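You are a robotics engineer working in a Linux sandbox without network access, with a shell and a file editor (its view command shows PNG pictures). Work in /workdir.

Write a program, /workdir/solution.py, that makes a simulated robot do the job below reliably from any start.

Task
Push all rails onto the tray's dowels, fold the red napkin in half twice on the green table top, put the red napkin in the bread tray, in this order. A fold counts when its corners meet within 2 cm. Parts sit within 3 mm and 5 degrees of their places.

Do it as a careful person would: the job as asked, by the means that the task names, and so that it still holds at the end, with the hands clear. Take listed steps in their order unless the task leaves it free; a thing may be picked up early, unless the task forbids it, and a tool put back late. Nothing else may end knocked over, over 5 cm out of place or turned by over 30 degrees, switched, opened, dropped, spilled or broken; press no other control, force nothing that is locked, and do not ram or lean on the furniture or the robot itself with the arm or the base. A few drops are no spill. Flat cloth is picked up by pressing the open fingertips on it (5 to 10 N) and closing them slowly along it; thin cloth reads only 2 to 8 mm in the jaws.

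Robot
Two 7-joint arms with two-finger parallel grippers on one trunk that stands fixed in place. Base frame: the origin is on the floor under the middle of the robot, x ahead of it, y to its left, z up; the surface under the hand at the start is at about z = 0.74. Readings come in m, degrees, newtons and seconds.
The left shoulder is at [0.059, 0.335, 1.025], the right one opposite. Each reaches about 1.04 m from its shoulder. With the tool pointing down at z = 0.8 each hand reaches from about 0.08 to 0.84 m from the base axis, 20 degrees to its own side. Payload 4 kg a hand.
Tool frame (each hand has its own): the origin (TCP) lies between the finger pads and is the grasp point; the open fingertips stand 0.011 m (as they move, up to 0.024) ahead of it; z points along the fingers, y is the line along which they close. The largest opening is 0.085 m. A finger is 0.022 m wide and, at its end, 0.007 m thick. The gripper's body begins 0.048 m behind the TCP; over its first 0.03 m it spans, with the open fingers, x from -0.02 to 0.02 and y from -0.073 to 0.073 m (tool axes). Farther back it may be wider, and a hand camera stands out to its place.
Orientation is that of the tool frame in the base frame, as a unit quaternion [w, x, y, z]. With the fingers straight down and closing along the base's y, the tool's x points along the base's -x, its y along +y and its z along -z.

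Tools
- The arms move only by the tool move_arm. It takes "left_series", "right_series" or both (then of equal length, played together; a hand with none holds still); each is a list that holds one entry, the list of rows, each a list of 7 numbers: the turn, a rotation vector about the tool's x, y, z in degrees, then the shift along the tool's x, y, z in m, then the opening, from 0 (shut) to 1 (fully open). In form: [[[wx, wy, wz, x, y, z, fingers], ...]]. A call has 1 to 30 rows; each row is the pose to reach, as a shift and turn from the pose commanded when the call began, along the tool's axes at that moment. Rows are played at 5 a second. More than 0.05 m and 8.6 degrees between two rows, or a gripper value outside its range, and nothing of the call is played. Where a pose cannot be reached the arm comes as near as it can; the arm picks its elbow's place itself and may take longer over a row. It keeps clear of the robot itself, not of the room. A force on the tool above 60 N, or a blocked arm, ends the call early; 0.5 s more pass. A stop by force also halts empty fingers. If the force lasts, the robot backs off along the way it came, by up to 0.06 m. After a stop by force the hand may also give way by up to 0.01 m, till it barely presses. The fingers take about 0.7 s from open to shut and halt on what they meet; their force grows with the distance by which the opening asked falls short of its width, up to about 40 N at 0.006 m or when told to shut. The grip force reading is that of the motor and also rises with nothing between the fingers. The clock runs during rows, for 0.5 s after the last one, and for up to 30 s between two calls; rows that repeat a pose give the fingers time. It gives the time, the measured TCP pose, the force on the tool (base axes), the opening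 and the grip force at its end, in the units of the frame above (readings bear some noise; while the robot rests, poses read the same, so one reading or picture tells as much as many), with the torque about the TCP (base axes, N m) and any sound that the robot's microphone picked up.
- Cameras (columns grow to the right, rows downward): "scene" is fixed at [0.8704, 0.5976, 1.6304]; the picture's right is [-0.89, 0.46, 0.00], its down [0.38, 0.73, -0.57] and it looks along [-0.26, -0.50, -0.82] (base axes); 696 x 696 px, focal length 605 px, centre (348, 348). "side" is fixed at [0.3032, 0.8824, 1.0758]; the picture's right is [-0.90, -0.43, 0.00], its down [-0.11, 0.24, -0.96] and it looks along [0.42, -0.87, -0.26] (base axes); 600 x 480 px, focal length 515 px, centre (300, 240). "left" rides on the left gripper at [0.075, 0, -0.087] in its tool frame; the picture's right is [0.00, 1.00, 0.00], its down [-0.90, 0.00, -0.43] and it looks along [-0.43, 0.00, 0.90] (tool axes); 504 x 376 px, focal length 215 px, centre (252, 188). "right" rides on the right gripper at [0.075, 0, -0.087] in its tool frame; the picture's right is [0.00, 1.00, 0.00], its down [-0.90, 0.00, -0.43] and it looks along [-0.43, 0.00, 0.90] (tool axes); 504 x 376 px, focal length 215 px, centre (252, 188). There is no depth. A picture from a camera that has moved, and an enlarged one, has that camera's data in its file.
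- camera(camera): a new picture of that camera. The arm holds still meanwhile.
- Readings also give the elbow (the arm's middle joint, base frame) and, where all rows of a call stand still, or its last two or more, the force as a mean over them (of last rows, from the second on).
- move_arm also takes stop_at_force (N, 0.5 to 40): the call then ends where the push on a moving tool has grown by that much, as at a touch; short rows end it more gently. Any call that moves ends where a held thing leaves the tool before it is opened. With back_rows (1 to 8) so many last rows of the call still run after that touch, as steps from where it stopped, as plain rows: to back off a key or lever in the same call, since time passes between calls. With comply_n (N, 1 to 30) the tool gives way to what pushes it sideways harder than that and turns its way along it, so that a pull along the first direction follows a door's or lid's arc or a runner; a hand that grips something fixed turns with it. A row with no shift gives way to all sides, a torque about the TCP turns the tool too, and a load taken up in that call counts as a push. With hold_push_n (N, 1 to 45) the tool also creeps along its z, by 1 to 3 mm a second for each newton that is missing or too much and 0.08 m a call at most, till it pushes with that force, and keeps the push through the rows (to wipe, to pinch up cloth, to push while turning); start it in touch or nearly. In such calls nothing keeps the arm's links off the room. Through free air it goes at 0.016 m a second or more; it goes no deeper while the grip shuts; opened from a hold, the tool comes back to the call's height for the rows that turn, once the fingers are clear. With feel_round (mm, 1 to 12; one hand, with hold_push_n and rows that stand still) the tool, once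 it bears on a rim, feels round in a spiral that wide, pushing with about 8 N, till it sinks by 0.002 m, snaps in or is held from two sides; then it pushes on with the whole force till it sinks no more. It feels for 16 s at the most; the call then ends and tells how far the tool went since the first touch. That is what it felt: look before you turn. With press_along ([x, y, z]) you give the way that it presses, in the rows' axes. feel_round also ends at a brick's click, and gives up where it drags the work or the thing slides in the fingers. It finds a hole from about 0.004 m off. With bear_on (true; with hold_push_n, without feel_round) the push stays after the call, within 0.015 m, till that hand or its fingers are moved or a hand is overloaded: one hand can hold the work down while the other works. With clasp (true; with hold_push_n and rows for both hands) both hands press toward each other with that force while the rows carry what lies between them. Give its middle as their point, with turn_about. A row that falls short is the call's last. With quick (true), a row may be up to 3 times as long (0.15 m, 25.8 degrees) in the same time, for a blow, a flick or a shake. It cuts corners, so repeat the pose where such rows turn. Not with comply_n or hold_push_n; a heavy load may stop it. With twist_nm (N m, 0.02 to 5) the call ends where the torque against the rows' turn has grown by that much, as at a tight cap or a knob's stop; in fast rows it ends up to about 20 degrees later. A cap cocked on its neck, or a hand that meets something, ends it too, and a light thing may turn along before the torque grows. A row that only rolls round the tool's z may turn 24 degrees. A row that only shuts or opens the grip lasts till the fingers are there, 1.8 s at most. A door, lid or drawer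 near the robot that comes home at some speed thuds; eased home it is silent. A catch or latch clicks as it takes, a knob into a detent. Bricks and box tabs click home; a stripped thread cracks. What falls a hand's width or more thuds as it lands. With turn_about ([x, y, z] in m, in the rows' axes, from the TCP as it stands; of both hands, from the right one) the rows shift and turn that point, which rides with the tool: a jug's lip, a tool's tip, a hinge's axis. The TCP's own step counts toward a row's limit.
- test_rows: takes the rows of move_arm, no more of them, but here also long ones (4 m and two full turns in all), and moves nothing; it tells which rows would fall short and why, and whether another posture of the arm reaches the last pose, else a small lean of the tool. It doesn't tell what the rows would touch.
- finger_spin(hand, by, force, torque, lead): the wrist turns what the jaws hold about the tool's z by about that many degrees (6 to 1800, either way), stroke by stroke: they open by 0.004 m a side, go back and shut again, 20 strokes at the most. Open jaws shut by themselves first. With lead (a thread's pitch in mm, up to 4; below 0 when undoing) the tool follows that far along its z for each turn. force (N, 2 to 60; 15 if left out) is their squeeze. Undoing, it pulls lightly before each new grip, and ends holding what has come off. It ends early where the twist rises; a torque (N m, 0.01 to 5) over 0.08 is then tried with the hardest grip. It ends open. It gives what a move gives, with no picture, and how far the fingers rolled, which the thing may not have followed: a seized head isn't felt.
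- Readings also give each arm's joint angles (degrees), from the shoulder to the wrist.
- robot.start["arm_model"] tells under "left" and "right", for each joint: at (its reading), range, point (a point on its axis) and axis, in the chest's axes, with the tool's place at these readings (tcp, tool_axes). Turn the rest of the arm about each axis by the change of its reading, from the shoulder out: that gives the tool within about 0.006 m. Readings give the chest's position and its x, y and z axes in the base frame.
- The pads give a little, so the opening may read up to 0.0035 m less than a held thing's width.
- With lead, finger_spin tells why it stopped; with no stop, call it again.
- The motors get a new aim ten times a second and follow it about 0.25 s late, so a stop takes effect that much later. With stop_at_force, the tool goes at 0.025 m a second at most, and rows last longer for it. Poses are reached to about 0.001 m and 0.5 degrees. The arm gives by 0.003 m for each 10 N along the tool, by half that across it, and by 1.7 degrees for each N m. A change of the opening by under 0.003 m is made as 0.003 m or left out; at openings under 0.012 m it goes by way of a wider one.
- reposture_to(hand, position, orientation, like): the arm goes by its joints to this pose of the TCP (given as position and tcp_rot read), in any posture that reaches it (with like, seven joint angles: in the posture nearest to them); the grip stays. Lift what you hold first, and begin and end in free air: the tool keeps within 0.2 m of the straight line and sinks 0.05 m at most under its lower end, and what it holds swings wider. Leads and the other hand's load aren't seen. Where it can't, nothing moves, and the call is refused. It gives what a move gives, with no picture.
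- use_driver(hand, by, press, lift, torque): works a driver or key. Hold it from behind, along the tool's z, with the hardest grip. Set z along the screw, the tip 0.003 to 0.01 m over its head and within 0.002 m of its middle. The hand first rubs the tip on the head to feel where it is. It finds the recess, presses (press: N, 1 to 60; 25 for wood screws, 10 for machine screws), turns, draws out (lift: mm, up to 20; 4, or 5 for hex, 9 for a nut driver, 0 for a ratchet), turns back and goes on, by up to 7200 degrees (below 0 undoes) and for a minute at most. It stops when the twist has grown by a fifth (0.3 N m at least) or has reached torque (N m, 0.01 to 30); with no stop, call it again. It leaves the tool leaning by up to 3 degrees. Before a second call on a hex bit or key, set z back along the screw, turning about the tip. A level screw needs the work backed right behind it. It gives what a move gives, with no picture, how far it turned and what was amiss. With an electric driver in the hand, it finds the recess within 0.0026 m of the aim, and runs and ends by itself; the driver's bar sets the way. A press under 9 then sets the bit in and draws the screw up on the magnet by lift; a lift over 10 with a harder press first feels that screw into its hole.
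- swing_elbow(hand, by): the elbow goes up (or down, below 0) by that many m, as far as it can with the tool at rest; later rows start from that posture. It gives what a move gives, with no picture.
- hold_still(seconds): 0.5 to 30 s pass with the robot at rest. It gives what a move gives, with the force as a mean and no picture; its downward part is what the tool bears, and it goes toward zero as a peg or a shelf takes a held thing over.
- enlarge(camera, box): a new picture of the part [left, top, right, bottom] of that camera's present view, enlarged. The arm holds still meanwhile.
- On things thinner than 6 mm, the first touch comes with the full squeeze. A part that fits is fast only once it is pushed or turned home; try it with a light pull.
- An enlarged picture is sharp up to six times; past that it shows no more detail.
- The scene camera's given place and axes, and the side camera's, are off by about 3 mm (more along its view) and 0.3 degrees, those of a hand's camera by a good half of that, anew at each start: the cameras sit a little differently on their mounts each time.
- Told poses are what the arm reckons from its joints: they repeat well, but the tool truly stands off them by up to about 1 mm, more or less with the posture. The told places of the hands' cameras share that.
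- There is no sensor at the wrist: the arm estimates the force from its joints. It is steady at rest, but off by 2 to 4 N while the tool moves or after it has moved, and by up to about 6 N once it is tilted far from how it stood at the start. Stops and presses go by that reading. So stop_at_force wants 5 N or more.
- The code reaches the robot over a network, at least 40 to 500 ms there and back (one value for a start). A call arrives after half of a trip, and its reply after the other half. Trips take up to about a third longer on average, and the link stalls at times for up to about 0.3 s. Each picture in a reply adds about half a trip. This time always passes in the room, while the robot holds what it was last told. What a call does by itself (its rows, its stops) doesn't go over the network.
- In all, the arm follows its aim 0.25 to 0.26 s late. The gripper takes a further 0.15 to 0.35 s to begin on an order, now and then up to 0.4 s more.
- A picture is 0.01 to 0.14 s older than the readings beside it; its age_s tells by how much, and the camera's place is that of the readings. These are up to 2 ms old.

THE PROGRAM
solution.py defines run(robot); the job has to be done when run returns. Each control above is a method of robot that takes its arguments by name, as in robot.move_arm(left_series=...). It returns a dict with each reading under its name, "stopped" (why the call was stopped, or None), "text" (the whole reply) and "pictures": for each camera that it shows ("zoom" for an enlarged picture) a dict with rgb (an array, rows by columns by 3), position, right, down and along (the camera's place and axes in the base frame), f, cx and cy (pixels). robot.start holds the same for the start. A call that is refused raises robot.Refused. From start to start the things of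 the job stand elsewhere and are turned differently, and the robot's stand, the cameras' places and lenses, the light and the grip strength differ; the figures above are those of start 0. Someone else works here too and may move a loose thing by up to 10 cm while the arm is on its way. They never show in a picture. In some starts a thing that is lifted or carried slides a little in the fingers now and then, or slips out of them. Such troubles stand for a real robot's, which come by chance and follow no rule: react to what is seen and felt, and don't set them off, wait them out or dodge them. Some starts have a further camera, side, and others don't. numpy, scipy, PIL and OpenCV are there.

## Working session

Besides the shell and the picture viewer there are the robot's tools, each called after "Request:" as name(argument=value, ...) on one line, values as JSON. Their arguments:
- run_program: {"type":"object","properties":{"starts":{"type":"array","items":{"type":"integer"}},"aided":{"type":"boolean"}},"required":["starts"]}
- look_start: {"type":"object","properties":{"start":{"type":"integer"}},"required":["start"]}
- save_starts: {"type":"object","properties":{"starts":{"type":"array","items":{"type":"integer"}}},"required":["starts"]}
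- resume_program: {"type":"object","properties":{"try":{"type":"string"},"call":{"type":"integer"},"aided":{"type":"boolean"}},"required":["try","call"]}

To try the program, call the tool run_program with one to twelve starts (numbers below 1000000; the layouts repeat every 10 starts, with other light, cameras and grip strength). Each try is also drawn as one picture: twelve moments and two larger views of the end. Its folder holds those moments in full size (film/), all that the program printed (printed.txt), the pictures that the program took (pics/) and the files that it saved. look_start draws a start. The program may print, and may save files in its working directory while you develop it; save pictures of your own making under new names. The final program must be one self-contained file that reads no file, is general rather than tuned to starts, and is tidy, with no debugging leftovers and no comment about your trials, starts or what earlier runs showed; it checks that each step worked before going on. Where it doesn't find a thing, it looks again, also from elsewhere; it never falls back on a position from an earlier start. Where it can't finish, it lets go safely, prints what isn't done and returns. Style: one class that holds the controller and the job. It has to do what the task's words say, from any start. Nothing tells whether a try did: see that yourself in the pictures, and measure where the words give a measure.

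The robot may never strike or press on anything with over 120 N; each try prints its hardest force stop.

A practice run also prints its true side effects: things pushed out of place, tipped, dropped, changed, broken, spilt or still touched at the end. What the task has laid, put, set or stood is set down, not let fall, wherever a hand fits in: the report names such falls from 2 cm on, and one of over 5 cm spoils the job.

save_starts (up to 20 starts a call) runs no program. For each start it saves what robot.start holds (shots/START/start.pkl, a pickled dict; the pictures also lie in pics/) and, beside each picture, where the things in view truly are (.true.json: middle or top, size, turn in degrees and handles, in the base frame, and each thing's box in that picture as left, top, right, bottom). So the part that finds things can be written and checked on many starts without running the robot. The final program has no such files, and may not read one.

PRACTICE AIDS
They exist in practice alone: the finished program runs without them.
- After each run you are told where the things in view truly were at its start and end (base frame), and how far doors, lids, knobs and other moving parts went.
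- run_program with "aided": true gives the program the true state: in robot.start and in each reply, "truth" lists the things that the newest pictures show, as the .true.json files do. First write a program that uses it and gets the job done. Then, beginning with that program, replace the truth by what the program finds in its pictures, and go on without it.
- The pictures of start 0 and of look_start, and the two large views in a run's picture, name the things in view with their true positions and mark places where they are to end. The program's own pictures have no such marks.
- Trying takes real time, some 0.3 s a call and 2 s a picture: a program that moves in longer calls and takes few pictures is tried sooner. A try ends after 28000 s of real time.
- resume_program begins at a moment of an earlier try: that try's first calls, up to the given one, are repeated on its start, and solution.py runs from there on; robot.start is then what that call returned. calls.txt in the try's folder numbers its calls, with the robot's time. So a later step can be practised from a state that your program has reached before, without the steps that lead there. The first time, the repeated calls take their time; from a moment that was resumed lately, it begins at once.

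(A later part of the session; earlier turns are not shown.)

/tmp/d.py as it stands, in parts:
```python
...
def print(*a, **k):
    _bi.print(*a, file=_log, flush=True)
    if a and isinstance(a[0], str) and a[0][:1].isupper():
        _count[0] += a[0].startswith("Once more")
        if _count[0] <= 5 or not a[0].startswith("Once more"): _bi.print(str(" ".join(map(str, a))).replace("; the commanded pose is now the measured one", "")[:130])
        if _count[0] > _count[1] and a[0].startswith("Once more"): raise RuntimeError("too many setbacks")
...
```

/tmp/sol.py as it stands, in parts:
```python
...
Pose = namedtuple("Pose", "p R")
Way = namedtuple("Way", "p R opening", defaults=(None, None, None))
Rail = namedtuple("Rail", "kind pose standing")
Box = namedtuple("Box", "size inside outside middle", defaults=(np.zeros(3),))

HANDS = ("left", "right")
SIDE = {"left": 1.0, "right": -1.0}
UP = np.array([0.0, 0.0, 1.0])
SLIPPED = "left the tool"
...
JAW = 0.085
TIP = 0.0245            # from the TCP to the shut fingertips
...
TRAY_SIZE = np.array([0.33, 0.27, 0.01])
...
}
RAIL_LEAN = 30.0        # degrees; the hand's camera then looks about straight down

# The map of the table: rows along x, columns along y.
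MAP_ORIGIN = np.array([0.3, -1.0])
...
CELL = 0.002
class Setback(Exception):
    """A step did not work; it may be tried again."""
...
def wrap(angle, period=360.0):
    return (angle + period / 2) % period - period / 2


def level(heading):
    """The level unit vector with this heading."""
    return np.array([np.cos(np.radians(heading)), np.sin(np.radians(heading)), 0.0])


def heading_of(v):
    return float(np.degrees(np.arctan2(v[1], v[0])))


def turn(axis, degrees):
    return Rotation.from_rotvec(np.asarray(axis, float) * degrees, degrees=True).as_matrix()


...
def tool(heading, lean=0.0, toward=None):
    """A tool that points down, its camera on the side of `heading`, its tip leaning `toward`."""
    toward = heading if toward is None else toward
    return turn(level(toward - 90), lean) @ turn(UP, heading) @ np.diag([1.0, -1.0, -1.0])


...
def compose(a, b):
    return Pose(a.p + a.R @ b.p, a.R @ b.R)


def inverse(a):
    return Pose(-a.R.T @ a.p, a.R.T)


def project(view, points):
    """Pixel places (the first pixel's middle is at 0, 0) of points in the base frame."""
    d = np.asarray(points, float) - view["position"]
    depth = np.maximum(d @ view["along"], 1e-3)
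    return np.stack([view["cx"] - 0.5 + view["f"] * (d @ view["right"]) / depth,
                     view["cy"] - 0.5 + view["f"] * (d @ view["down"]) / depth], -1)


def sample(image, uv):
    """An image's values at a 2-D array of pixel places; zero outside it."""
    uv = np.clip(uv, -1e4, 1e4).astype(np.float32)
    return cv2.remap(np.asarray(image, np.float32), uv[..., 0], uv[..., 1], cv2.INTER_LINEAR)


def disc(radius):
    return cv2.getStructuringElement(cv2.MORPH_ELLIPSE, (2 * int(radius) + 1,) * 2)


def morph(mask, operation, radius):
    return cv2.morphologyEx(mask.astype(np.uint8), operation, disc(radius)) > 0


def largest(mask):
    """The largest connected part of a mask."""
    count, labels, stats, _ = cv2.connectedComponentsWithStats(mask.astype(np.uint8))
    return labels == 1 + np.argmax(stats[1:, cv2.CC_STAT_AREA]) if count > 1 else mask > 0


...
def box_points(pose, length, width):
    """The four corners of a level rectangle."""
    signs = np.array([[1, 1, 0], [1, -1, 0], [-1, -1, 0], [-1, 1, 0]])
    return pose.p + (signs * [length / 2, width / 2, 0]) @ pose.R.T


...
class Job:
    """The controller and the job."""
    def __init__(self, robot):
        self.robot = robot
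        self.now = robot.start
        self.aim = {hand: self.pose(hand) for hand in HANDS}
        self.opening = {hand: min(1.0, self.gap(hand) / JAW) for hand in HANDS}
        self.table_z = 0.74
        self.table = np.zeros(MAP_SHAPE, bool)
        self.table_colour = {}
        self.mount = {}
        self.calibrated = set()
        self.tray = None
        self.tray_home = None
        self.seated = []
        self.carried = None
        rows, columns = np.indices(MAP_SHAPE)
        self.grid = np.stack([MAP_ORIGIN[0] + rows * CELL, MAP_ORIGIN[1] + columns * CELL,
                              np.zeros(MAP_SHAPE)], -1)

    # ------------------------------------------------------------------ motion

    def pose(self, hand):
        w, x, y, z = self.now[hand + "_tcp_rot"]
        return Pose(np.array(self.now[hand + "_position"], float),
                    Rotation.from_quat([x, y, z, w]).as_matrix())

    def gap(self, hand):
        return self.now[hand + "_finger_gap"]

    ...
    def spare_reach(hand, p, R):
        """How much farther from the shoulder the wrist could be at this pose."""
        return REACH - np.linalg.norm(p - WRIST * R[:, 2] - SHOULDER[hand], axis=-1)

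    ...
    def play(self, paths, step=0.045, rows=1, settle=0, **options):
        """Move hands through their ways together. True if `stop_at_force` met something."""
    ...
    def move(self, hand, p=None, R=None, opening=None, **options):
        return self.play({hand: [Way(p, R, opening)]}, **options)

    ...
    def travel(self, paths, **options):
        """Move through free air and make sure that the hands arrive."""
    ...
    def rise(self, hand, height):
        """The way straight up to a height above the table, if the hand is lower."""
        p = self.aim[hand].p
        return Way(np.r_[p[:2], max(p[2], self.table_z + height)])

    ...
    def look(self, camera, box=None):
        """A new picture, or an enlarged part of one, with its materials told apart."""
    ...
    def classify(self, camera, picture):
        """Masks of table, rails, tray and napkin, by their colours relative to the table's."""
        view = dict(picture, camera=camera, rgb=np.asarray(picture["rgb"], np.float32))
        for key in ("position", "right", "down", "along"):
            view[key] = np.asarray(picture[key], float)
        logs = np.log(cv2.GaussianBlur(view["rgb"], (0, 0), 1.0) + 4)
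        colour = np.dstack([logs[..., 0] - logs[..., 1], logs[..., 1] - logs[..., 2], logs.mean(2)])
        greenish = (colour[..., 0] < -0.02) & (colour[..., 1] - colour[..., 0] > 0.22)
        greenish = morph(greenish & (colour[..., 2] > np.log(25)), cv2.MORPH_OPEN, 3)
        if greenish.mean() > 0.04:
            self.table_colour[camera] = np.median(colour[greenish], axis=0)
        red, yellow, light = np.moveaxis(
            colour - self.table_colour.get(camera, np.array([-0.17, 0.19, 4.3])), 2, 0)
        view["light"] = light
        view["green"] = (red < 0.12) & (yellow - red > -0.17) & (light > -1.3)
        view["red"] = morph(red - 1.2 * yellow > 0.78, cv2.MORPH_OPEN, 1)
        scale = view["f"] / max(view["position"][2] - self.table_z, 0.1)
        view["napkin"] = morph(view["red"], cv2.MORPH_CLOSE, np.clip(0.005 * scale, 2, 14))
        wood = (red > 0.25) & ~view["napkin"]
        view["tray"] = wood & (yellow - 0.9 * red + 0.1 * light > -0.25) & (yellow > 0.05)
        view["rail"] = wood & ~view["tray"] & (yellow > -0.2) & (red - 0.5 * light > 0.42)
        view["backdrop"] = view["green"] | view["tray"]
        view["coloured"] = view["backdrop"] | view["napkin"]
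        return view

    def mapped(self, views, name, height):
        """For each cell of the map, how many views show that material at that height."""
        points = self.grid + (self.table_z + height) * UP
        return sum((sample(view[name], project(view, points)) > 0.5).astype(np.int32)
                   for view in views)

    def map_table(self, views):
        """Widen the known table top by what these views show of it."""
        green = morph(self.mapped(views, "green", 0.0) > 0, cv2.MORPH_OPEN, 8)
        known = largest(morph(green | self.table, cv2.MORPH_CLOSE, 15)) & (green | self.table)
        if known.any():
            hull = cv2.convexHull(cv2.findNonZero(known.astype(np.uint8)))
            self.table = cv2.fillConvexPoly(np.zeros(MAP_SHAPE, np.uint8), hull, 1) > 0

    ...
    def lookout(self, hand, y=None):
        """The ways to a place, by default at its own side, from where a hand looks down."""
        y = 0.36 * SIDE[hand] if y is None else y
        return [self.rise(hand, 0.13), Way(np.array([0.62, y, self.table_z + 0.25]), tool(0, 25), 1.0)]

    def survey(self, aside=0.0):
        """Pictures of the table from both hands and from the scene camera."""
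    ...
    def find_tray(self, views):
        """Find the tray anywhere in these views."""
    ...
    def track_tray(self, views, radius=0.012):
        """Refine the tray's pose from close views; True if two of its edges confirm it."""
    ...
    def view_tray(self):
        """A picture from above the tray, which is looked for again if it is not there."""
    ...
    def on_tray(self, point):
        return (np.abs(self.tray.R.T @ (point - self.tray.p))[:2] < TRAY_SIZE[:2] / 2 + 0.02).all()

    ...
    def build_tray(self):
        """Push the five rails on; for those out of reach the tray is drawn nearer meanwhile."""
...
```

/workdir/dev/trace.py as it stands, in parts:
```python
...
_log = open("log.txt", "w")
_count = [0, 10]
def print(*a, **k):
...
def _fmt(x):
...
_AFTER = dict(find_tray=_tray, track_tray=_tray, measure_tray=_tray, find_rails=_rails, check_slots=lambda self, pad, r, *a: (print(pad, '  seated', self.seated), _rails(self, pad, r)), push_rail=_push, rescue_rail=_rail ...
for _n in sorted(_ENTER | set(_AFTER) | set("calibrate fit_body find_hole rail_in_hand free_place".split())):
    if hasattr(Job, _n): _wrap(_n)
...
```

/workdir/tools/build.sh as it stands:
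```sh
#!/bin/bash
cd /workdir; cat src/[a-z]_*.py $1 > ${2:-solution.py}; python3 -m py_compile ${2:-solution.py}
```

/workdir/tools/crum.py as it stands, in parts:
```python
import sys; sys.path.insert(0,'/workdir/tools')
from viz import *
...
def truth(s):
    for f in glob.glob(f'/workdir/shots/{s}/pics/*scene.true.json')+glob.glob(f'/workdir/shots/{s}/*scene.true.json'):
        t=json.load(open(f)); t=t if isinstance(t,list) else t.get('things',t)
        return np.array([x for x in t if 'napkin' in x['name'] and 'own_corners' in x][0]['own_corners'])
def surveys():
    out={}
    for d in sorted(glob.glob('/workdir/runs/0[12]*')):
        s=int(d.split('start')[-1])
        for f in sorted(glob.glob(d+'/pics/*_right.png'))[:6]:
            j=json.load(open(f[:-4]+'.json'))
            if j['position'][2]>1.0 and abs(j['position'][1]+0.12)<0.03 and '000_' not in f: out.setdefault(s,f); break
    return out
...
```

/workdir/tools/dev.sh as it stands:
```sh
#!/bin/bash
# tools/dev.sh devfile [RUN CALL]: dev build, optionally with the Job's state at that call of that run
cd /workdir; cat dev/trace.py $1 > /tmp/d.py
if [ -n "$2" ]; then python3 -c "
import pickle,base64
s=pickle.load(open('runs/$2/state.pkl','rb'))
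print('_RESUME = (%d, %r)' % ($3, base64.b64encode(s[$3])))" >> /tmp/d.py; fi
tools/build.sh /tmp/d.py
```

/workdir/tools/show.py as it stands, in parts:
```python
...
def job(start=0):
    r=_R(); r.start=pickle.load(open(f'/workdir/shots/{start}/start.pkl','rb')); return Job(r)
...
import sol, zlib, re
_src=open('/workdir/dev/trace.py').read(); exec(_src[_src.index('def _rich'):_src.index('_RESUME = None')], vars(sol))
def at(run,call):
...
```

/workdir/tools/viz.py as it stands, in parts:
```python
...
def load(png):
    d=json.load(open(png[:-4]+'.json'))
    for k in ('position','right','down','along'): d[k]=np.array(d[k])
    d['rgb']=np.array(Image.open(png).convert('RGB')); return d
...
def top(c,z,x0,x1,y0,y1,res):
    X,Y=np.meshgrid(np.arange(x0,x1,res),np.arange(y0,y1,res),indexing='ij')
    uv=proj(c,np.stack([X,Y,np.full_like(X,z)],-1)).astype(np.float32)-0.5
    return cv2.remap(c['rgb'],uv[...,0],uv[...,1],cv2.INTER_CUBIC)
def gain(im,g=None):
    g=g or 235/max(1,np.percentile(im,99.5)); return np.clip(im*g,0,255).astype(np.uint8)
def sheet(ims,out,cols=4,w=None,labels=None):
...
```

View /tmp/m.png

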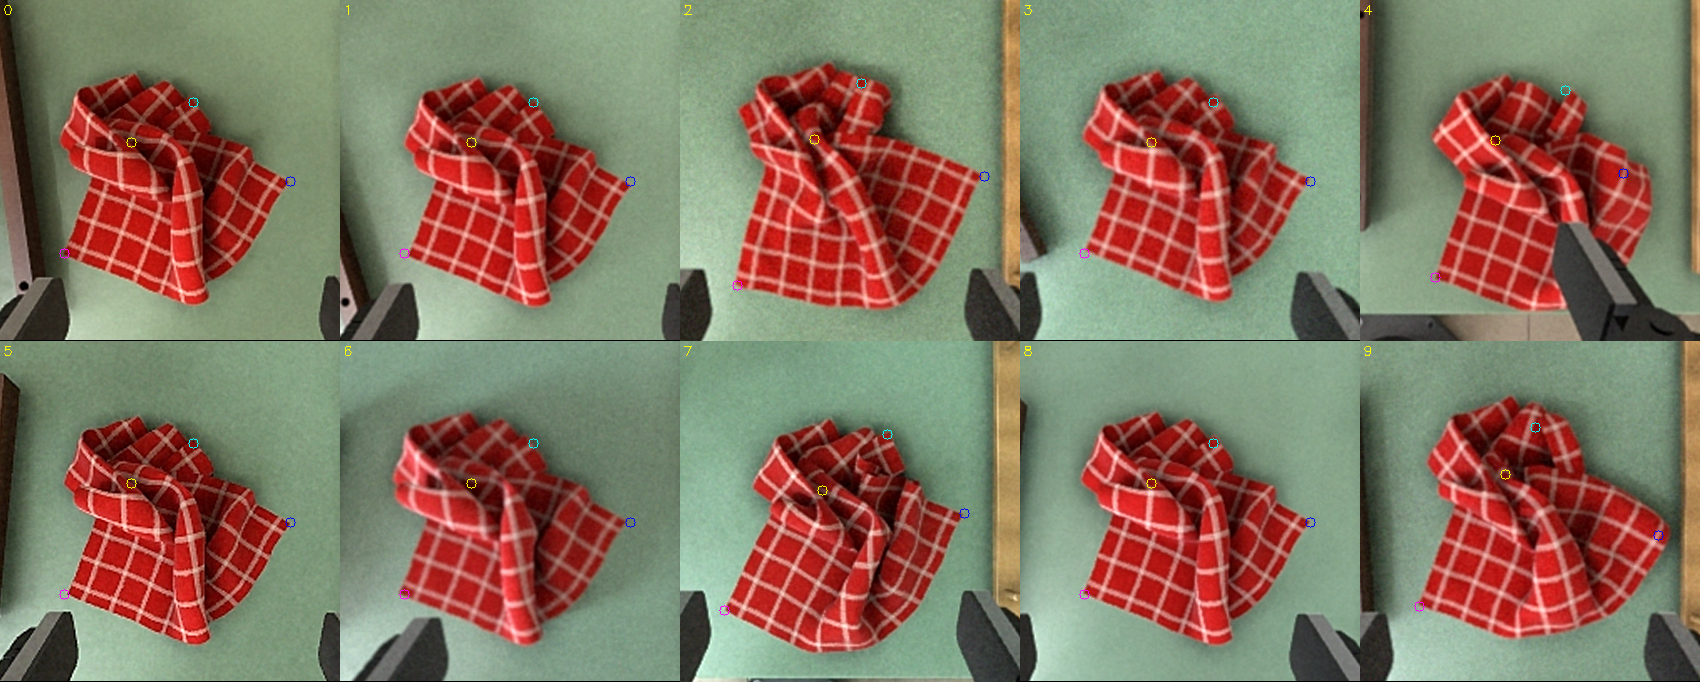

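```bash
cd /workdir
python3 - <<'E'
s=open('/workdir/src/a_head.py').read()
s=s.replace('''Box = namedtuple("Box", "size inside outside middle", defaults=(np.zeros(3),))
''','''Box = namedtuple("Box", "size inside outside middle", defaults=(np.zeros(3),))
Corner = namedtuple("Corner", "p inward fit pattern", defaults=(0.0, 0.0))
''')
s=s.replace('''RAIL_LEAN = 30.0 ''','''TRAY_INSIDE = -0.035    # the middle of the napkin's compartment, along the tray
RAIL_LEAN = 30.0 ''')
s=s.replace('''# The map of the table''','''# The napkin (m). A hem's frame lies in the middle of an edge, its x pointing into the cloth.
NAPKIN = 0.325
STRIPE = 0.009          # from an edge to the first stripe
STRIPE_PITCH = 0.0307
OVERHANG = 0.028        # how far a hem stands out over the table's edge to be gripped
EMPTY = 0.0005          # jaws that read less hold no cloth

# The map of the table''')
s=s.replace('''        self.carried = None
        rows,''','''        self.carried = None
        self.bench = None
        self.napkin = None
        self.folds = 0
        self.hold = {}
        rows,''')
s=s.replace('''def project(view, points):''','''def hem_between(left, right):
    """The frame of the hem between two corners."""
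    return Pose((left + right) / 2, turn(UP, heading_of(left - right) - 90))


def project(view, points):''')
open('/workdir/src/a_head.py','w').write(s)
s=open('/workdir/src/c_vision.py').read()
s=s.replace('''        view["red"] = morph(red - 1.2 * yellow > 0.78, cv2.MORPH_OPEN, 1)
''','''        view["redness"] = red - 1.2 * yellow
''').replace('''morph(view["red"], cv2.MORPH_CLOSE, np.clip(0.005 * scale, 2, 14))''','''morph(morph(view["redness"] > 0.78, cv2.MORPH_OPEN, 1),
                               cv2.MORPH_CLOSE, np.clip(0.005 * scale, 2, 14))''')
open('/workdir/src/c_vision.py','w').write(s)
E
grep -n '"red"' src/*.py
cat > src/e_cloth.py <<'E'

    # ------------------------------------------------------------------ seeing the napkin

    @staticmethod
    def cloth_at(view, points):
        """At a 2-D array of points: 1 where a view shows cloth, -1 where none, 0 where it is blind."""
        return sample(np.where(view["gripper"], 0, 2 * view["napkin"] - 1), project(view, points))

    def napkin_cover(self, views):
        """The cells of the map that the napkin covers."""
        cloth = morph(self.mapped(views, "napkin", 0.003) > 0, cv2.MORPH_OPEN, 2)
        return largest(cloth & morph(self.table, cv2.MORPH_DILATE, 25))

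    def view_napkin(self):
        """A picture from straight above the napkin's near edge, and the cells that it covers."""
        for aside in (0.0, 0.0, -0.2, 0.0, 0.2, 0.0):
            if self.napkin is None:
                views = self.survey(aside)
            else:
                hand, other = HANDS if self.napkin[1] > 0.12 else HANDS[::-1]
                above = np.r_[min(self.napkin[0], 0.7) - 0.025, self.napkin[1], self.table_z + 0.25]
                self.travel({hand: [self.rise(hand, 0.13), Way(above, tool(0, 25), 1.0)],
                             other: self.lookout(other)}, settle=1)
                views = [self.look(hand)]
            cover, expected = self.napkin_cover(views), self.napkin
            points = self.grid[cover]
            self.napkin = np.r_[points[:, 0].min(), points[:, 1].mean()] if len(points) > 1000 else None
            if (expected is not None and self.napkin is not None
                    and (np.abs(self.napkin - expected) < [0.035, 0.06]).all()):
                return views[0], cover
        raise Setback("the napkin is not in view")

    def measure_bench(self):
        """The frame in which the napkin is worked: on the table's near edge, clear of the tray."""
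        self.travel({"left": self.lookout("left"),
                     "right": [self.rise("right", 0.13),
                               Way(np.array([0.49, 0.0, self.table_z + 0.25]), tool(0, 25), 1.0)]}, settle=1)
        view = self.look("right")
        x, y = np.meshgrid(np.arange(0.4, 0.65, 0.0005), np.arange(-0.1, 0.35, 0.005))
        green = sample(view["green"], project(view, np.stack([x, y, np.full_like(x, self.table_z)], -1)))
        step = np.diff(cv2.blur(cv2.blur(green, (21, 1)), (21, 1)), axis=1)
        clear = step.max(1) > 0.04
        x, y = x[0, np.argmax(step, axis=1)][clear], y[clear, 0]
        if len(x) < 15:
            raise Setback("the table's edge cannot be made out")
        line = cv2.fitLine(np.float32(np.c_[x, y] * 1000), cv2.DIST_HUBER, 0, 0.01, 0.01).ravel()
        slope, y = line[0] / line[1], max(0.0, box_points(self.tray, *TRAY_SIZE[:2])[:, 1].max() + 0.21)
        self.bench = Pose(np.array([line[2] / 1000 + slope * (y - line[3] / 1000), y, self.table_z]),
                          turn(UP, -np.degrees(np.arctan(slope))))

    def fit_corner(self, view, point, inward, search):
        """The square corner near a point; `inward` is the heading of its bisector.

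        Tells how well the outline fits, and how well the stripes of one of the napkin's own corners.
        """
        point = np.r_[point[:2], self.table_z + 0.002]
        for step, swing in ((search / 6, 4.0), (0.001, 1.5)):
            along, off = np.meshgrid(np.linspace(0.004, 0.036, 9), np.array([-3, -1.2, 1.2, 3]) * step)
            marks = np.stack([np.r_[along, off], np.r_[off, along], np.zeros((8, 9))], -1).reshape(-1, 3)
            places = point + step * np.c_[np.indices((13, 13)).reshape(2, -1).T - 6, np.zeros(169)]
            headings = inward + swing * np.arange(-4, 5)
            cloth = self.cloth_at(view, np.vstack([places[:, None] + marks @ turn(UP, heading - 45).T
                                                   for heading in headings]))
            scores = (cloth * np.sign(marks[:, :2].min(1))).mean(1)
            best = int(np.argmax(scores))
            point, inward = places[best % 169], headings[best // 169]
        inside = np.stack([*np.meshgrid(*[np.arange(0.004, 0.046, 0.001)] * 2), np.zeros((42, 42))], -1)
        stripes = np.exp(-(wrap(inside[..., :2] - STRIPE, STRIPE_PITCH) / 0.003) ** 2).max(-1)
        redness = sample(view["redness"], project(view, point + inside @ turn(UP, inward - 45).T))
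        pattern = cv2.matchTemplate(-redness, np.float32(stripes[3:-3, 3:-3]), cv2.TM_CCOEFF_NORMED).max()
        return Corner(point, inward, scores[best], pattern)

    def trace_outline(self, cover):
        """Points round the napkin; for each, the share of cloth about it and the heading to that cloth."""
        ring = max(cv2.findContours(cover.astype(np.uint8), cv2.RETR_EXTERNAL, cv2.CHAIN_APPROX_NONE)[0],
                   key=len)[:, 0]
        kernel, offsets = disc(10) / disc(10).sum(), np.indices((21, 21)) - 10
        share, x, y = (cv2.filter2D(np.float32(cover), -1, kernel * weight)[ring[:, 1], ring[:, 0]]
                       for weight in (1, *offsets))
        points = self.grid[ring[:, 1], ring[:, 0]] + self.table_z * UP
        return points, share, np.degrees(np.arctan2(y, x))

    def own_corners(self, view, cover):
        """The napkin's own corners that lie flat and free, the clearest first."""
        points, share, inward = self.trace_outline(cover)
        tips, corners = [], []
        for i in np.argsort(share):
            if share[i] < 0.42 and all(np.linalg.norm(points[i] - tip) > 0.025 for tip in tips):
                tips.append(points[i])
                corners.append(self.fit_corner(view, points[i], inward[i], 0.012))
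        return sorted((corner for corner in corners if corner.fit > 0.6 and corner.pattern > 0.5),
                      key=lambda corner: -corner.pattern)

    def edge_end(self, cover, corner):
        """The tip of the outline where an unbroken edge from a corner should end, or None."""
        points, share, inward = self.trace_outline(cover)
        start, best = np.argmin(np.linalg.norm(points - corner.p, axis=1)), None
        for sense in (1, -1):
            walk = (start + sense * np.arange(0, len(points) // 2, 3)) % len(points)
            length = np.r_[0, np.cumsum(np.linalg.norm(np.diff(points[walk], axis=0), axis=1))]
            unbroken = np.maximum.accumulate(share[walk]) < 0.62
            for i in walk[unbroken & (length > 0.21) & (length < NAPKIN)]:
                if best is None or share[i] < share[best]:
                    best = i
        return None if best is None else Corner(points[best], inward[best])

    def extent(self, cover):
        """The smallest rectangle round the napkin: its corners, and its sides, the shorter first."""
        rectangle = cv2.minAreaRect(np.float32(self.grid[cover][:, :2]))
        return np.c_[cv2.boxPoints(rectangle), np.full(4, self.table_z)], np.sort(rectangle[1])

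    def folded(self, cover):
        """Whether the napkin has the size and the shape that its folds so far should give it."""
        _, sides = self.extent(cover)
        excess = sides - NAPKIN * np.array([0.5, 1.0 / self.folds])
        return ((excess > -0.02).all() and (excess < [0.012, 0.02]).all()
                and cover.sum() * CELL ** 2 > 0.87 * sides.prod())

    def next_hem(self, view, cover):
        """The left and right corner of the hem to be gripped next; None if it does not lie flat."""
        if self.folds == 0:
            corners = self.own_corners(view, cover) if cover.sum() * CELL ** 2 > 0.7 * NAPKIN ** 2 else []
            for left in corners:
                for right in corners:
                    heading = heading_of(left.p - right.p) - 90
                    if (abs(np.linalg.norm(left.p - right.p) - NAPKIN) < 0.012 and abs(heading) < 45
                            and abs(wrap(left.inward + 45 - heading)) < 15
                            and abs(wrap(right.inward - 45 - heading)) < 15):
                        return left.p, right.p
            return None
        box, sides = self.extent(cover)
        hems = [(a, b) for a in box for b in box if 0.01 < np.linalg.norm(a - b) < sides[0] + 0.04
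                and hem_between(a, b).R[:, 0] @ (box.mean(0) - a) > 0.05]
        ends = max(hems, key=lambda ends: hem_between(*ends).R[:, 0] @ level(20))
        heading = heading_of(hem_between(*ends).R[:, 0])
        return tuple(self.fit_corner(view, end, heading - 45 * side, 0.012).p
                     for end, side in zip(ends, (1, -1)))

    def check_cloth(self, hand, edge, inward):
        """Make sure, by a hand's camera, that the cloth still ends at these points."""
        inside, outside = self.cloth_at(self.look(hand), np.array([edge + 0.012 * inward,
                                                                   edge - 0.012 * inward])).mean(1)
        if inside < 0.2 or outside > -0.2:
            raise Setback("the napkin is no longer where it was seen")

    # ------------------------------------------------------------------ handling the napkin

    @staticmethod
    def hem_ways(frame, hold, places):
        """Ways for hands that hold a hem, through places: its x and z in a frame, lean, opening."""
        def way(grip, x, z, lean, opening=None):
            R = frame.R @ turn([0, -1, 0], lean) @ grip.R
            return Way(frame.p + frame.R @ (grip.p + [x, 0, z]) - TIP * R[:, 2], R, opening)

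        return {hand: [way(grip, *place) for place in places] for hand, grip in hold.items()}

    def carry(self, frame, places, **options):
        """Move the held hem through places, and make sure that it is still held."""
        self.travel(self.hem_ways(frame, self.hold, places), **options)
        if min(map(self.gap, self.hold)) < EMPTY:
            raise Setback("the napkin has " + SLIPPED)

    def release(self, frame, places, **options):
        paths, self.hold = self.hem_ways(frame, self.hold, places), {}
        self.play(paths, **options)
        self.napkin = frame.p[:2] + [places[0][0], 0]

    def touch(self, hands, depth):
        """Lower fingertips that are within `depth` of the cloth until they bear on it."""
        if not self.play({hand: [Way(self.aim[hand].p - (depth + 0.01) * UP)] for hand in hands},
                         step=0.005, stop_at_force=6):
            raise Setback("the fingers felt nothing under them")

    def pinch_pose(self, hand, corner):
        """The pose that pinches a corner across its bisector, leaning as little as reach allows."""
        heading = wrap(corner.inward + 180 + 10 * SIDE[hand]) - 10 * SIDE[hand]
        if abs(heading + 20 * SIDE[hand]) > 165:
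            heading -= 180 * np.sign(heading)
        for lean in (0, 15, -15, 30, -30, 40, -40):
            R = tool(heading, lean)
            p = corner.p + 0.022 * level(corner.inward) - TIP * R[:, 2]
            if self.spare_reach(hand, p + 0.075 * UP, R) > 0:
                return Pose(p, R)
        return None

    def pinch(self, hand, corner):
        """Press the open fingertips on a corner and close them slowly along the cloth."""
        p, R = self.pinch_pose(hand, corner)
        clear = 0.05 if self.on_tray(corner.p) and self.inside_tray(corner.p, 0.02) else 0.018
        self.travel({hand: [self.rise(hand, 0.11), Way(p + 0.075 * UP, R, 0.55)]}, settle=1)
        self.check_cloth(hand, corner.p[None], level(corner.inward))
        self.move(hand, p + clear * UP)
        self.touch([hand], clear)
        self.move(hand, opening=0.0, rows=10, hold_push_n=8, press_along=[*map(float, -R[2])])
        if self.gap(hand) < EMPTY:
            raise Setback("the pinch caught no cloth")

    def draw_in(self):
        """Hang the held hem before the table and draw the cloth in over the edge, which lays it flat."""
        self.carry(self.bench, [(-0.073, 0.32, 10), (-0.063, 0.25, 10), (0.047, 0.24, 15),
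                                (0.147, 0.2, 20), (0.28, 0.11, 30)], step=0.035)

    def lay_out(self):
        """Lay the hanging napkin out at full length and let go of it."""
        if len(self.hold) == 2:
            self.draw_in()
            end = (0.31, 0.02, 30)
        else:
            self.carry(self.bench, [(0.03, 0.44, 30), (0.2, 0.24, 30)], step=0.035)
            end = (0.36, 0.02, 40)
        self.carry(self.bench, [end], step=0.03)
        self.release(self.bench, [(*end, 0.5), (end[0] - 0.02, 0.1, end[2])], rows=3)
        self.napkin = self.bench.p[:2] + [0.04, 0]

    def spread(self, view, cover, attempt):
        """Hang the napkin from both ends of an edge, or failing that from one corner, and lay it out."""
        corners = self.own_corners(view, cover)
        pairs = sorted(((a, b) for a in corners for b in corners
                        if 0.12 < np.linalg.norm(a.p - b.p) < NAPKIN + 0.012),
                       key=lambda pair: -np.linalg.norm(pair[0].p - pair[1].p))
        pairs += [(corner, self.edge_end(cover, corner)) for corner in corners]
        plans = [dict(zip(HANDS, sorted(pair, key=lambda corner: -corner.p[1])))
                 for pair in pairs if pair[1] is not None and attempt % 3 != 2]
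        points, share, inward = self.trace_outline(cover)
        for corner in corners + [Corner(points[i], inward[i]) for i in np.argsort(share)]:
            plans.append({HANDS[int(corner.p[1] < 0)]: corner})
        plan = next((plan for plan in plans if all(self.pinch_pose(*item) for item in plan.items())), None)
        if plan is None:
            raise Setback("the napkin lies out of reach")
        self.travel({hand: self.lookout(hand) for hand in HANDS})
        for hand in sorted(plan, reverse=True):
            self.pinch(hand, plan[hand])
        self.hold = {hand: Pose(np.array([0.02, 0.1 * SIDE[hand], 0]), tool(135 * SIDE[hand])) for hand in plan}
        self.play({hand: [Way(self.aim[hand].p + 0.12 * UP)] for hand in plan}, step=0.04)
        if len(plan) == 2:
            self.carry(self.bench, [(0.04, 0.34, 0)], step=0.04, settle=1)
            self.play({hand: [Way(self.aim[hand].p + 0.052 * SIDE[hand] * self.bench.R[:, 1])]
                       for hand in HANDS}, step=0.005, stop_at_force=6)
            self.aim = {hand: self.pose(hand) for hand in HANDS}
            width = np.linalg.norm(self.aim["left"].p - self.aim["right"].p) - 0.014
            for hand, grip in self.hold.items():
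                grip.p[1] = SIDE[hand] * width / 2
        self.lay_out()

    def drag(self, hem, goal):
        """Press on the napkin and slide it until its hem is at a goal."""
        angle = wrap(heading_of(goal.R[:, 0]) - heading_of(hem.R[:, 0]))
        if self.folds == 0:
            presses, opening = {hand: [0.06, 0.12 * SIDE[hand], 0] for hand in HANDS}, 0.5
        else:
            presses, opening = {HANDS[int(hem.p[1] < 0.03)]: [NAPKIN / 2 / self.folds, 0, 0]}, 1.0
        R, places = tool(-angle / 2, 20), {hand: hem.p + hem.R @ presses[hand] for hand in presses}
        self.travel({hand: [self.rise(hand, 0.1), Way(places[hand] + 0.08 * UP, R, opening)]
                     if hand in presses else self.lookout(hand) for hand in HANDS}, settle=1)
        hand = next(iter(presses))
        self.check_cloth(hand, hem.p[None] + hem.R @ [0.03, 0, 0] * 0, hem.R[:, 0]) if False else None
        self.play({hand: [Way(place + 0.04 * UP)] for hand, place in places.items()})
        self.touch(presses, 0.03)
        paths = {}
        for hand in presses:
            start = self.aim[hand].p - 0.002 * UP
            end = np.r_[compose(goal, compose(inverse(hem), self.aim[hand])).p[:2], start[2]]
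            pivot = end + 0.05 * goal.R[:, 0] * (abs(angle) > 15)
            paths[hand] = [Way(start), *(Way(pivot, turn(UP, part) @ R) for part in np.linspace(
                0, angle, int(abs(angle) / 8) + 2)[int(abs(angle) <= 15):]), Way(end), Way()]
        self.play(paths, step=0.015)
        self.play({hand: [Way(self.aim[hand].p + 0.07 * UP)] for hand in presses})
        self.napkin = goal.p[:2]

    def scoop(self, hem, width, grips, splay):
        """Grip an overhanging hem by its faces: one finger lifts it, the other closes on it from above.

        `grips` gives each hand's place along the hem.
        """
        def jaws(x, z, opening):
            """The place that puts the lower fingertip at x and z."""
            across, back = opening * JAW / 2, 0.013 * opening ** 2
            return x + (across + back) * np.sqrt(0.5), z + (across - back) * np.sqrt(0.5), 45, opening

        middle = compose(inverse(self.bench), hem).p[1]
        hold = {hand: Pose(np.array([0, middle + y, 0]), tool(90 * SIDE[hand], -splay))
                for hand, y in grips.items()}
        paths = self.hem_ways(self.bench, hold, [jaws(-0.04, 0.06, 0.9), jaws(-0.035, -0.034, 0.9)])
        self.travel({hand: [self.rise(hand, 0.11), *paths[hand]] if hand in hold else self.lookout(hand)
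                     for hand in HANDS}, settle=1)
        for hand in hold:
            side = [[x, SIDE[hand] * width / 2, 0.003] for x in np.linspace(0.04, 0.08, 5)]
            self.check_cloth(hand, hem.p + side @ hem.R.T, -SIDE[hand] * hem.R[:, 1])
        self.play(self.hem_ways(self.bench, hold, [jaws(-0.005, -0.034, 0.9), jaws(-0.005, 0.001, 0.9)]),
                  step=0.012, settle=1)
        self.play(self.hem_ways(self.bench, hold, [jaws(-0.005, 0.001, opening)
                                                   for opening in np.linspace(0.75, 0, 6)]), settle=1)
        if min(map(self.gap, hold)) < 2 * EMPTY:
            raise Setback("the jaws did not close on the hem")
        frame = compose(inverse(hem), self.bench)
        self.hold = {hand: compose(frame, Pose(grip.p - [0.005, 0, 0], grip.R)) for hand, grip in hold.items()}
        self.carry(hem, [(0.0, 0.04, 45)], step=0.02)

    def fold(self, hem, width):
        """Hang the napkin from a hem, lay its lower half down and bring the hem onto the lower edge.

        The last places follow the line on which the upper layer hangs slack and drags nothing.
        """
        splay = 13 if self.folds else -150 * self.bench.p[1]
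        self.scoop(hem, width, {hand: SIDE[hand] * (width / 2 - 0.024) for hand in HANDS}, splay)
        self.carry(self.bench, [(0.017, 0.2, 25), (-0.033, 0.32, 10)], step=0.04)
        self.draw_in()
        lower = compose(self.bench, Pose(np.array([0.05, 0, 0]), np.eye(3)))
        self.carry(lower, [(0.125, 0.15, 30), (0.065, 0.095, 35)], step=0.025, settle=1)
        corners = [self.fit_corner(self.look(hand), lower.p + SIDE[hand] * width / 2 * lower.R[:, 1],
                                   heading_of(lower.R[:, 0]) - 45 * SIDE[hand], 0.036) for hand in HANDS]
        if (min(corner.fit for corner in corners) < 0.5
                or abs(np.linalg.norm(corners[0].p - corners[1].p) - width) > 0.02):
            raise Setback("the lower edge does not lie flat")
        lower = hem_between(*(np.r_[corner.p[:2], self.table_z] for corner in corners))
        low = 0.019 if self.folds else 0.016
        self.carry(lower, [(0.05, 0.078, 45), (0.016, 0.042, 45), (0.004, low, 45)], step=0.015, settle=1)
        self.release(lower, [(0.004, low, 45, 0.17)] * 3 + [(-0.036, low + 0.012, 45), (-0.041, 0.1, 45)],
                     step=0.015)
        self.folds += 1

    def compartment(self):
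        """The frame on the floor of the napkin's compartment, its x away from the robot."""
        return Pose(self.tray.p + self.tray.R @ [TRAY_INSIDE, 0, TRAY_SIZE[2] / 2],
                    turn(UP, wrap(heading_of(self.tray.R[:, 0]), 180)))

    def inside_tray(self, points, margin):
        frame = self.compartment()
        return (np.abs((points - frame.p) @ frame.R)[..., :2] < np.add([0.111, 0.116], margin)).all(-1)

    def lay_packet(self, frame):
        """Lay the hanging, folded napkin down about a frame's origin and let go of it."""
        self.carry(frame, [(0.062, 0.2, 15), (0.062, 0.15, 15)], step=0.04, settle=1)
        self.carry(frame, [(0.017, 0.11, 20), (-0.073, 0.018, 32)], step=0.02, settle=1)
        self.release(frame, [(-0.073, 0.018, 32, 0.25)] * 3 + [(-0.11, 0.078, 32)], step=0.015)

    def put_in_tray(self, hem, width):
        self.scoop(hem, width, {"right": 0.02}, 0)
        self.carry(hem, [(0.08, 0.21, 15)], step=0.035)
        for _ in range(3):
            frame = self.compartment()
            self.carry(frame, [(0.062, 0.2, 15)], step=0.04, settle=1)
            view = self.look("right")
            if not self.track_tray([view], 0.02):
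                self.find_tray([view, self.look("scene")])
            if np.linalg.norm(self.compartment().p - frame.p) < 0.01:
                return self.lay_packet(self.compartment())
        raise Setback("the tray cannot be made out")

    def let_go_of_napkin(self):
        """Lay down cloth that is still held, and open and raise the hands."""
        self.aim = {hand: self.pose(hand) for hand in HANDS}
        self.hold = {hand: grip for hand, grip in self.hold.items() if self.gap(hand) >= EMPTY}
        if self.hold and min(self.aim[hand].p[2] for hand in self.hold) > self.table_z + 0.08:
            for hand in set(HANDS) - set(self.hold):
                self.travel({hand: self.lookout(hand)})
            if self.folds == 2:
                self.lay_packet(compose(self.bench, Pose(np.array([0.13, 0, 0]), np.eye(3))))
            else:
                self.lay_out()
        self.hold = {}
        low = [hand for hand in HANDS if self.aim[hand].p[2] < self.table_z + 0.08]
        if low:
            self.play({hand: [Way(self.aim[hand].p + 0.003 * UP, opening=max(self.opening[hand], 0.4)),
                              Way(self.aim[hand].p + 0.003 * UP - 0.04 * self.aim[hand].R[:, 2] * [1.4, 1.4, 0.4])]
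                       for hand in low}, step=0.015, rows=3)

    def fold_and_place_napkin(self):
        """Look at the napkin and do what its state calls for, until it lies folded in the tray."""
        spreads = drags = 0
        for _ in range(36):
            try:
                self.let_go_of_napkin()
                if self.bench is None:
                    self.view_tray()
                    self.measure_bench()
                view, cover = self.view_napkin()
                if self.folds == 2 and self.inside_tray(self.grid[cover], 0.02).mean() > 0.95:
                    return
                if self.folds and not self.folded(cover):
                    print("The fold has not held; the napkin is spread again.")
                    self.folds = 0
                ends = self.next_hem(view, cover)
                if ends is None:
                    spreads += 1
                    self.spread(view, cover, spreads - 1)
                    continue
                ends = [np.r_[end[:2], self.table_z] for end in ends]
                hem, width = hem_between(*ends), np.linalg.norm(ends[0] - ends[1])
                goal = compose(self.bench, Pose(np.array([-OVERHANG, 0, 0]), np.eye(3)))
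                off = (np.array(ends) - goal.p) @ goal.R
                if np.abs(off[:, 0]).max() > 0.005 + 0.001 * drags or abs(off[:, 1].mean()) > 0.02:
                    drags += 1
                    self.drag(hem, goal)
                    continue
                drags = 0
                (self.fold if self.folds < 2 else self.put_in_tray)(hem, width)
            except Setback as setback:
                print("Once more:", setback)
        raise Setback("the napkin does not lie folded in the tray")
E
cat > src/z_run.py <<'E'

    def run(self):
        self.build_tray()
        self.fold_and_place_napkin()


def run(robot):
    Job(robot).run()
E
sed -i '/hand = next(iter(presses))/d; /if False else None/d' src/e_cloth.py
tools/build.sh "" /tmp/sol.py; cat > tools/cornertest.py <<'E'
import sys; sys.path.insert(0,'/workdir/tools')
from show import *
import crum, viz, time
S=crum.surveys(); ims=[];lab=[]
for s in sorted(S):
    j=job(s); v=j.classify('right',viz.load(S[s])); v['gripper']=np.zeros(v['light'].shape,bool); j.map_table([v]); cover=j.napkin_cover([v])
    t=crum.truth(s); allc=[]; f=j.fit_corner
    j.fit_corner=lambda *a: (allc.append(f(*a)),allc[-1])[1]
    t0=time.time(); cs=j.own_corners(v,cover)
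    e=[j.edge_end(cover,c) for c in cs]
    print(s,'%.1fs'%(time.time()-t0),' '.join('%s%d:%.2f/%.2f'%('*' if any(c is k for k in cs) else '',np.linalg.norm((t-c.p)[:,:2],axis=1).min()*1000,c.fit,c.pattern) for c in allc),'| ends',[None if k is None else int(np.linalg.norm((t[2:]-k.p)[:,:2],axis=1).min()*1000) for k in e])
    m=t.mean(0); x0,y0=m[0]-0.17,m[1]-0.17
    im=np.ascontiguousarray(viz.gain(viz.top(v,0.742,x0,x0+0.34,y0,y0+0.34,0.001)))
    P=lambda p:(int((p[1]-y0)*1000),int((p[0]-x0)*1000))
    for c,col in [(c,(255,255,0)) for c in cs]+[(c,(0,255,255)) for c in e if c]:
        cv2.circle(im,P(c.p),4,col,1); cv2.line(im,P(c.p),P(c.p+0.022*level(c.inward)),col,1)
    if s in (0,2,4,6,7,9,14,16): ims.append(im[::-1,::-1]); lab.append(str(s))
viz.sheet(ims,'/tmp/m.png',4,None,lab)
E
python3 tools/cornertest.py
```

```text
0 0.2s *4:0.94/0.72 *2:0.93/0.63 *145:0.66/0.51 61:0.56/0.46 39:0.53/0.67 76:0.51/-0.06 76:0.46/0.07 63:0.43/0.13 | ends [None, None, 69]
1 0.2s *4:0.94/0.67 *150:0.63/0.56 *5:0.94/0.71 55:0.54/0.38 69:0.61/-0.08 33:0.56/0.63 69:0.57/0.16 44:0.54/0.25 | ends [None, None, 71]
2 0.1s *5:0.93/0.86 *1:0.91/0.78 82:0.69/0.02 32:0.82/0.34 83:0.59/0.33 42:0.56/0.32 | ends [4, 8]
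3 0.2s *3:0.92/0.62 59:0.49/0.42 *3:0.92/0.71 71:0.63/0.11 148:0.71/0.46 72:0.53/0.24 39:0.58/0.60 48:0.56/0.49 | ends [None, None]
4 0.2s 84:0.77/0.02 *1:0.90/0.74 23:0.53/0.27 132:0.65/0.28 63:0.50/0.18 *67:0.69/0.63 28:0.57/-0.10 58:0.52/0.39 | ends [None, 128]
5 0.2s *2:0.93/0.70 *3:0.93/0.64 *147:0.66/0.50 71:0.59/-0.15 58:0.54/0.45 36:0.57/0.62 71:0.53/0.16 | ends [None, None, None]
6 0.2s *3:0.89/0.75 *7:0.91/0.78 44:0.54/0.66 *138:0.63/0.59 67:0.47/0.46 85:0.53/0.12 86:0.57/-0.03 | ends [None, None, None]
7 0.1s *1:0.96/0.74 4:0.90/0.46 3:0.59/0.27 56:0.52/0.38 72:0.70/0.02 16:0.50/0.28 69:0.59/0.23 52:0.35/0.51 | ends [7]
8 0.2s *3:0.91/0.64 *1:0.90/0.67 148:0.70/0.46 60:0.52/0.42 38:0.58/0.68 74:0.56/0.16 74:0.64/0.06 46:0.57/0.49 | ends [None, None]
9 0.1s *1:0.94/0.77 39:0.55/0.38 18:0.67/0.29 73:0.44/0.14 82:0.63/-0.05 78:0.53/0.11 37:0.55/-0.00 | ends [12]
10 0.2s *4:0.91/0.72 *2:0.89/0.68 *145:0.68/0.54 63:0.50/0.40 39:0.56/0.63 73:0.55/0.12 77:0.58/-0.06 49:0.55/0.27 | ends [None, None, 77]
11 0.2s *2:0.92/0.70 *4:0.93/0.70 150:0.57/0.56 60:0.51/0.43 39:0.55/0.66 75:0.57/-0.05 74:0.53/0.15 48:0.53/0.40 | ends [None, None]
13 0.2s *3:0.93/0.78 147:0.73/0.47 *3:0.94/0.62 59:0.49/0.49 37:0.57/0.66 71:0.60/0.06 71:0.54/0.35 45:0.58/0.49 | ends [None, None]
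14 0.2s 133:0.60/0.16 80:0.80/0.13 *1:0.90/0.70 9:0.40/0.17 23:0.43/0.07 *69:0.73/0.62 | ends [149, 135]
15 0.2s *2:0.91/0.67 *3:0.92/0.72 144:0.67/0.49 59:0.53/0.42 38:0.56/0.66 75:0.61/-0.08 70:0.56/0.20 48:0.52/0.27 | ends [None, None]
16 0.2s *6:0.91/0.74 *3:0.91/0.76 *143:0.65/0.56 39:0.59/0.61 60:0.47/0.40 69:0.51/0.06 79:0.51/0.12 | ends [None, None, None]
18 0.2s *5:0.92/0.74 *3:0.94/0.60 55:0.52/0.45 151:0.70/0.48 31:0.56/0.67 69:0.64/0.03 67:0.54/-0.30 42:0.57/0.47 | ends [None, None]
```

View /tmp/m.png

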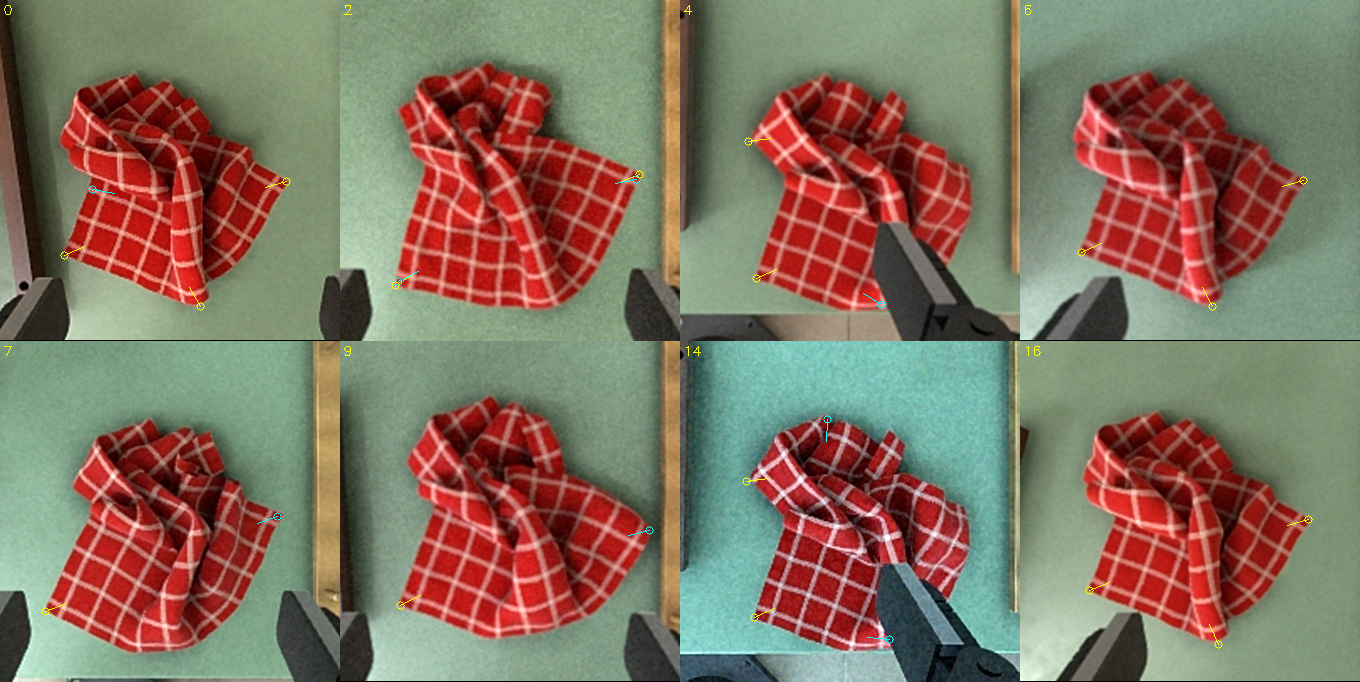

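```bash
cd /workdir; sed -i 's/corner.fit > 0.6 and corner.pattern > 0.5/corner.fit > 0.8 and corner.pattern > 0.4/; s/share\[walk\]) < 0.62/share[walk]) < 0.65/' src/e_cloth.py
python3 - <<'E'
s=open('/workdir/dev/trace.py').read()
s=s.replace('''for _n in sorted(_ENTER |''','''def _napkin(self, pad, r=None, *a):
    if self.robot.truth is None: return
    t = [t for t in self.robot.truth if "own_corners" in t]
    if t:
        c = np.array(t[0]["own_corners"]); d = np.linalg.norm(c[:, None] - c, axis=-1) * 1000
        print(pad, "  napkin", str(np.round(c * 1000).astype(int).tolist()).replace(" ", ""), "open", t[0]["lies_open"], "pairs", np.sort(d[np.triu_indices(4, 1)]).astype(int))
def _viewed(self, pad, r, *a):
    print(pad, "  sides", self.extent(r[1])[1], "fill %.2f" % (r[1].sum() * CELL ** 2 / self.extent(r[1])[1].prod()), "folds", self.folds); _napkin(self, pad)
def _gaps(self, pad, r, *a): print(pad, "  gaps", [self.gap(h) for h in HANDS], _fmt(self.hold))
_ENTER |= set("spread pinch lay_out drag scoop fold put_in_tray lay_packet".split())
_AFTER.update(view_napkin=_viewed, scoop=_gaps, pinch=_gaps, lay_out=lambda self, pad, r: None, measure_bench=lambda self, pad, r: print(pad, "  bench", _fmt(self.bench)),
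              own_corners=lambda *a: None, next_hem=lambda *a: None, edge_end=lambda *a: None)
_fit = Job.fit_corner
def _fit_corner(self, view, point, inward, search):
    r = _fit(self, view, point, inward, search)
    if search > 0.02: print("      lower corner", _fmt(r)); _napkin(self, "    ")
    return r
Job.fit_corner = _fit_corner
for _n in sorted(_ENTER |''')
s=s.replace("_count = [0, 10]","_count = [0, 14]")
open('/workdir/dev/trace.py','w').write(s)
E
cat > dev/cloth.py <<'E'
def _main(job):
    _count[1] = 4
    job.fold_and_place_napkin()
E
cat > tools/log.sh <<'E'
#!/bin/bash
# tools/log.sh RUN [N]: the cloth part of a log
grep -v "fit_body\|find_hole\|track_tray\|  tray P\|touch $" /workdir/runs/$1*/log.txt | tail -${2:-70} | cut -c1-${3:-210}
E
chmod +x tools/log.sh; tools/dev.sh dev/cloth.py 024_start5 195
```

```text
(no output)
```

Request:
resume_program(try="024_start5", call=195, aided=true)

```text
start 5: the program ran to its end; ended at 1359 s after 433 calls; force stops 0; side effects: none; picture: runs/038_start5/film.png
truly, at the start (base frame, m): short tray rail middle [0.709, 0.079, 0.755], turned 175.0 degrees; short tray rail middle [0.717, 0.154, 0.755], turned 12.0 degrees; short tray rail middle [0.645, 0.233, 0.755], turned 3.0 degrees; long tray rail middle [0.736, 0.31, 0.755], turned -7.0 degrees; long tray rail middle [0.739, 0.38, 0.755], turned 176.0 degrees; red napkin middle [0.696, -0.08, 0.758], its own corners [[0.727, -0.055, 0.741], [0.767, -0.117, 0.759], [0.688, -0.214, 0.741], [0.616, 0.012, 0.741]], 32% lying open; green table top top [0.77, -0.08, 0.74], turned -90.0 degrees; bread tray inside top [0.675, -0.415, 0.752], turned -90.0 degrees; bread tray middle [0.71, -0.415, 0.758], turned -90.0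 degrees
truly, at the end (base frame, m): short tray rail middle [0.553, -0.417, 0.767], turned 90.0 degrees; short tray rail middle [0.864, -0.418, 0.767], turned -90.0 degrees; short tray rail middle [0.793, -0.418, 0.767], turned -90.0 degrees; long tray rail middle [0.708, -0.543, 0.767], turned 0.0 degrees; long tray rail middle [0.709, -0.291, 0.767], turned 180.0 degrees; red napkin middle [0.765, -0.089, 0.753], its own corners [[0.555, -0.059, 0.748], [0.745, -0.161, 0.775], [0.851, -0.109, 0.767], [0.788, -0.114, 0.756]], 25% lying open; green table top top [0.77, -0.08, 0.74], turned -90.0 degrees; bread tray inside top [0.673, -0.417, 0.752], turned -90.0 degrees; bread tray middle [0.708, -0.417, 0.758], turned -90.0 degrees
Once more: the napkin is no longer where it was seen
Once more: the napkin is no longer where it was seen
Once more: the napkin is no longer where it was seen
Once more: the napkin is no longer where it was seen
Once more: the napkin is no longer where it was seen
Crash ks")
                                                               ^^^^^^^^^^^^^^^^^^^^^^^^^^^^^^^^^^^^^^^
RuntimeError: to
END call 628 t 1358.4
```

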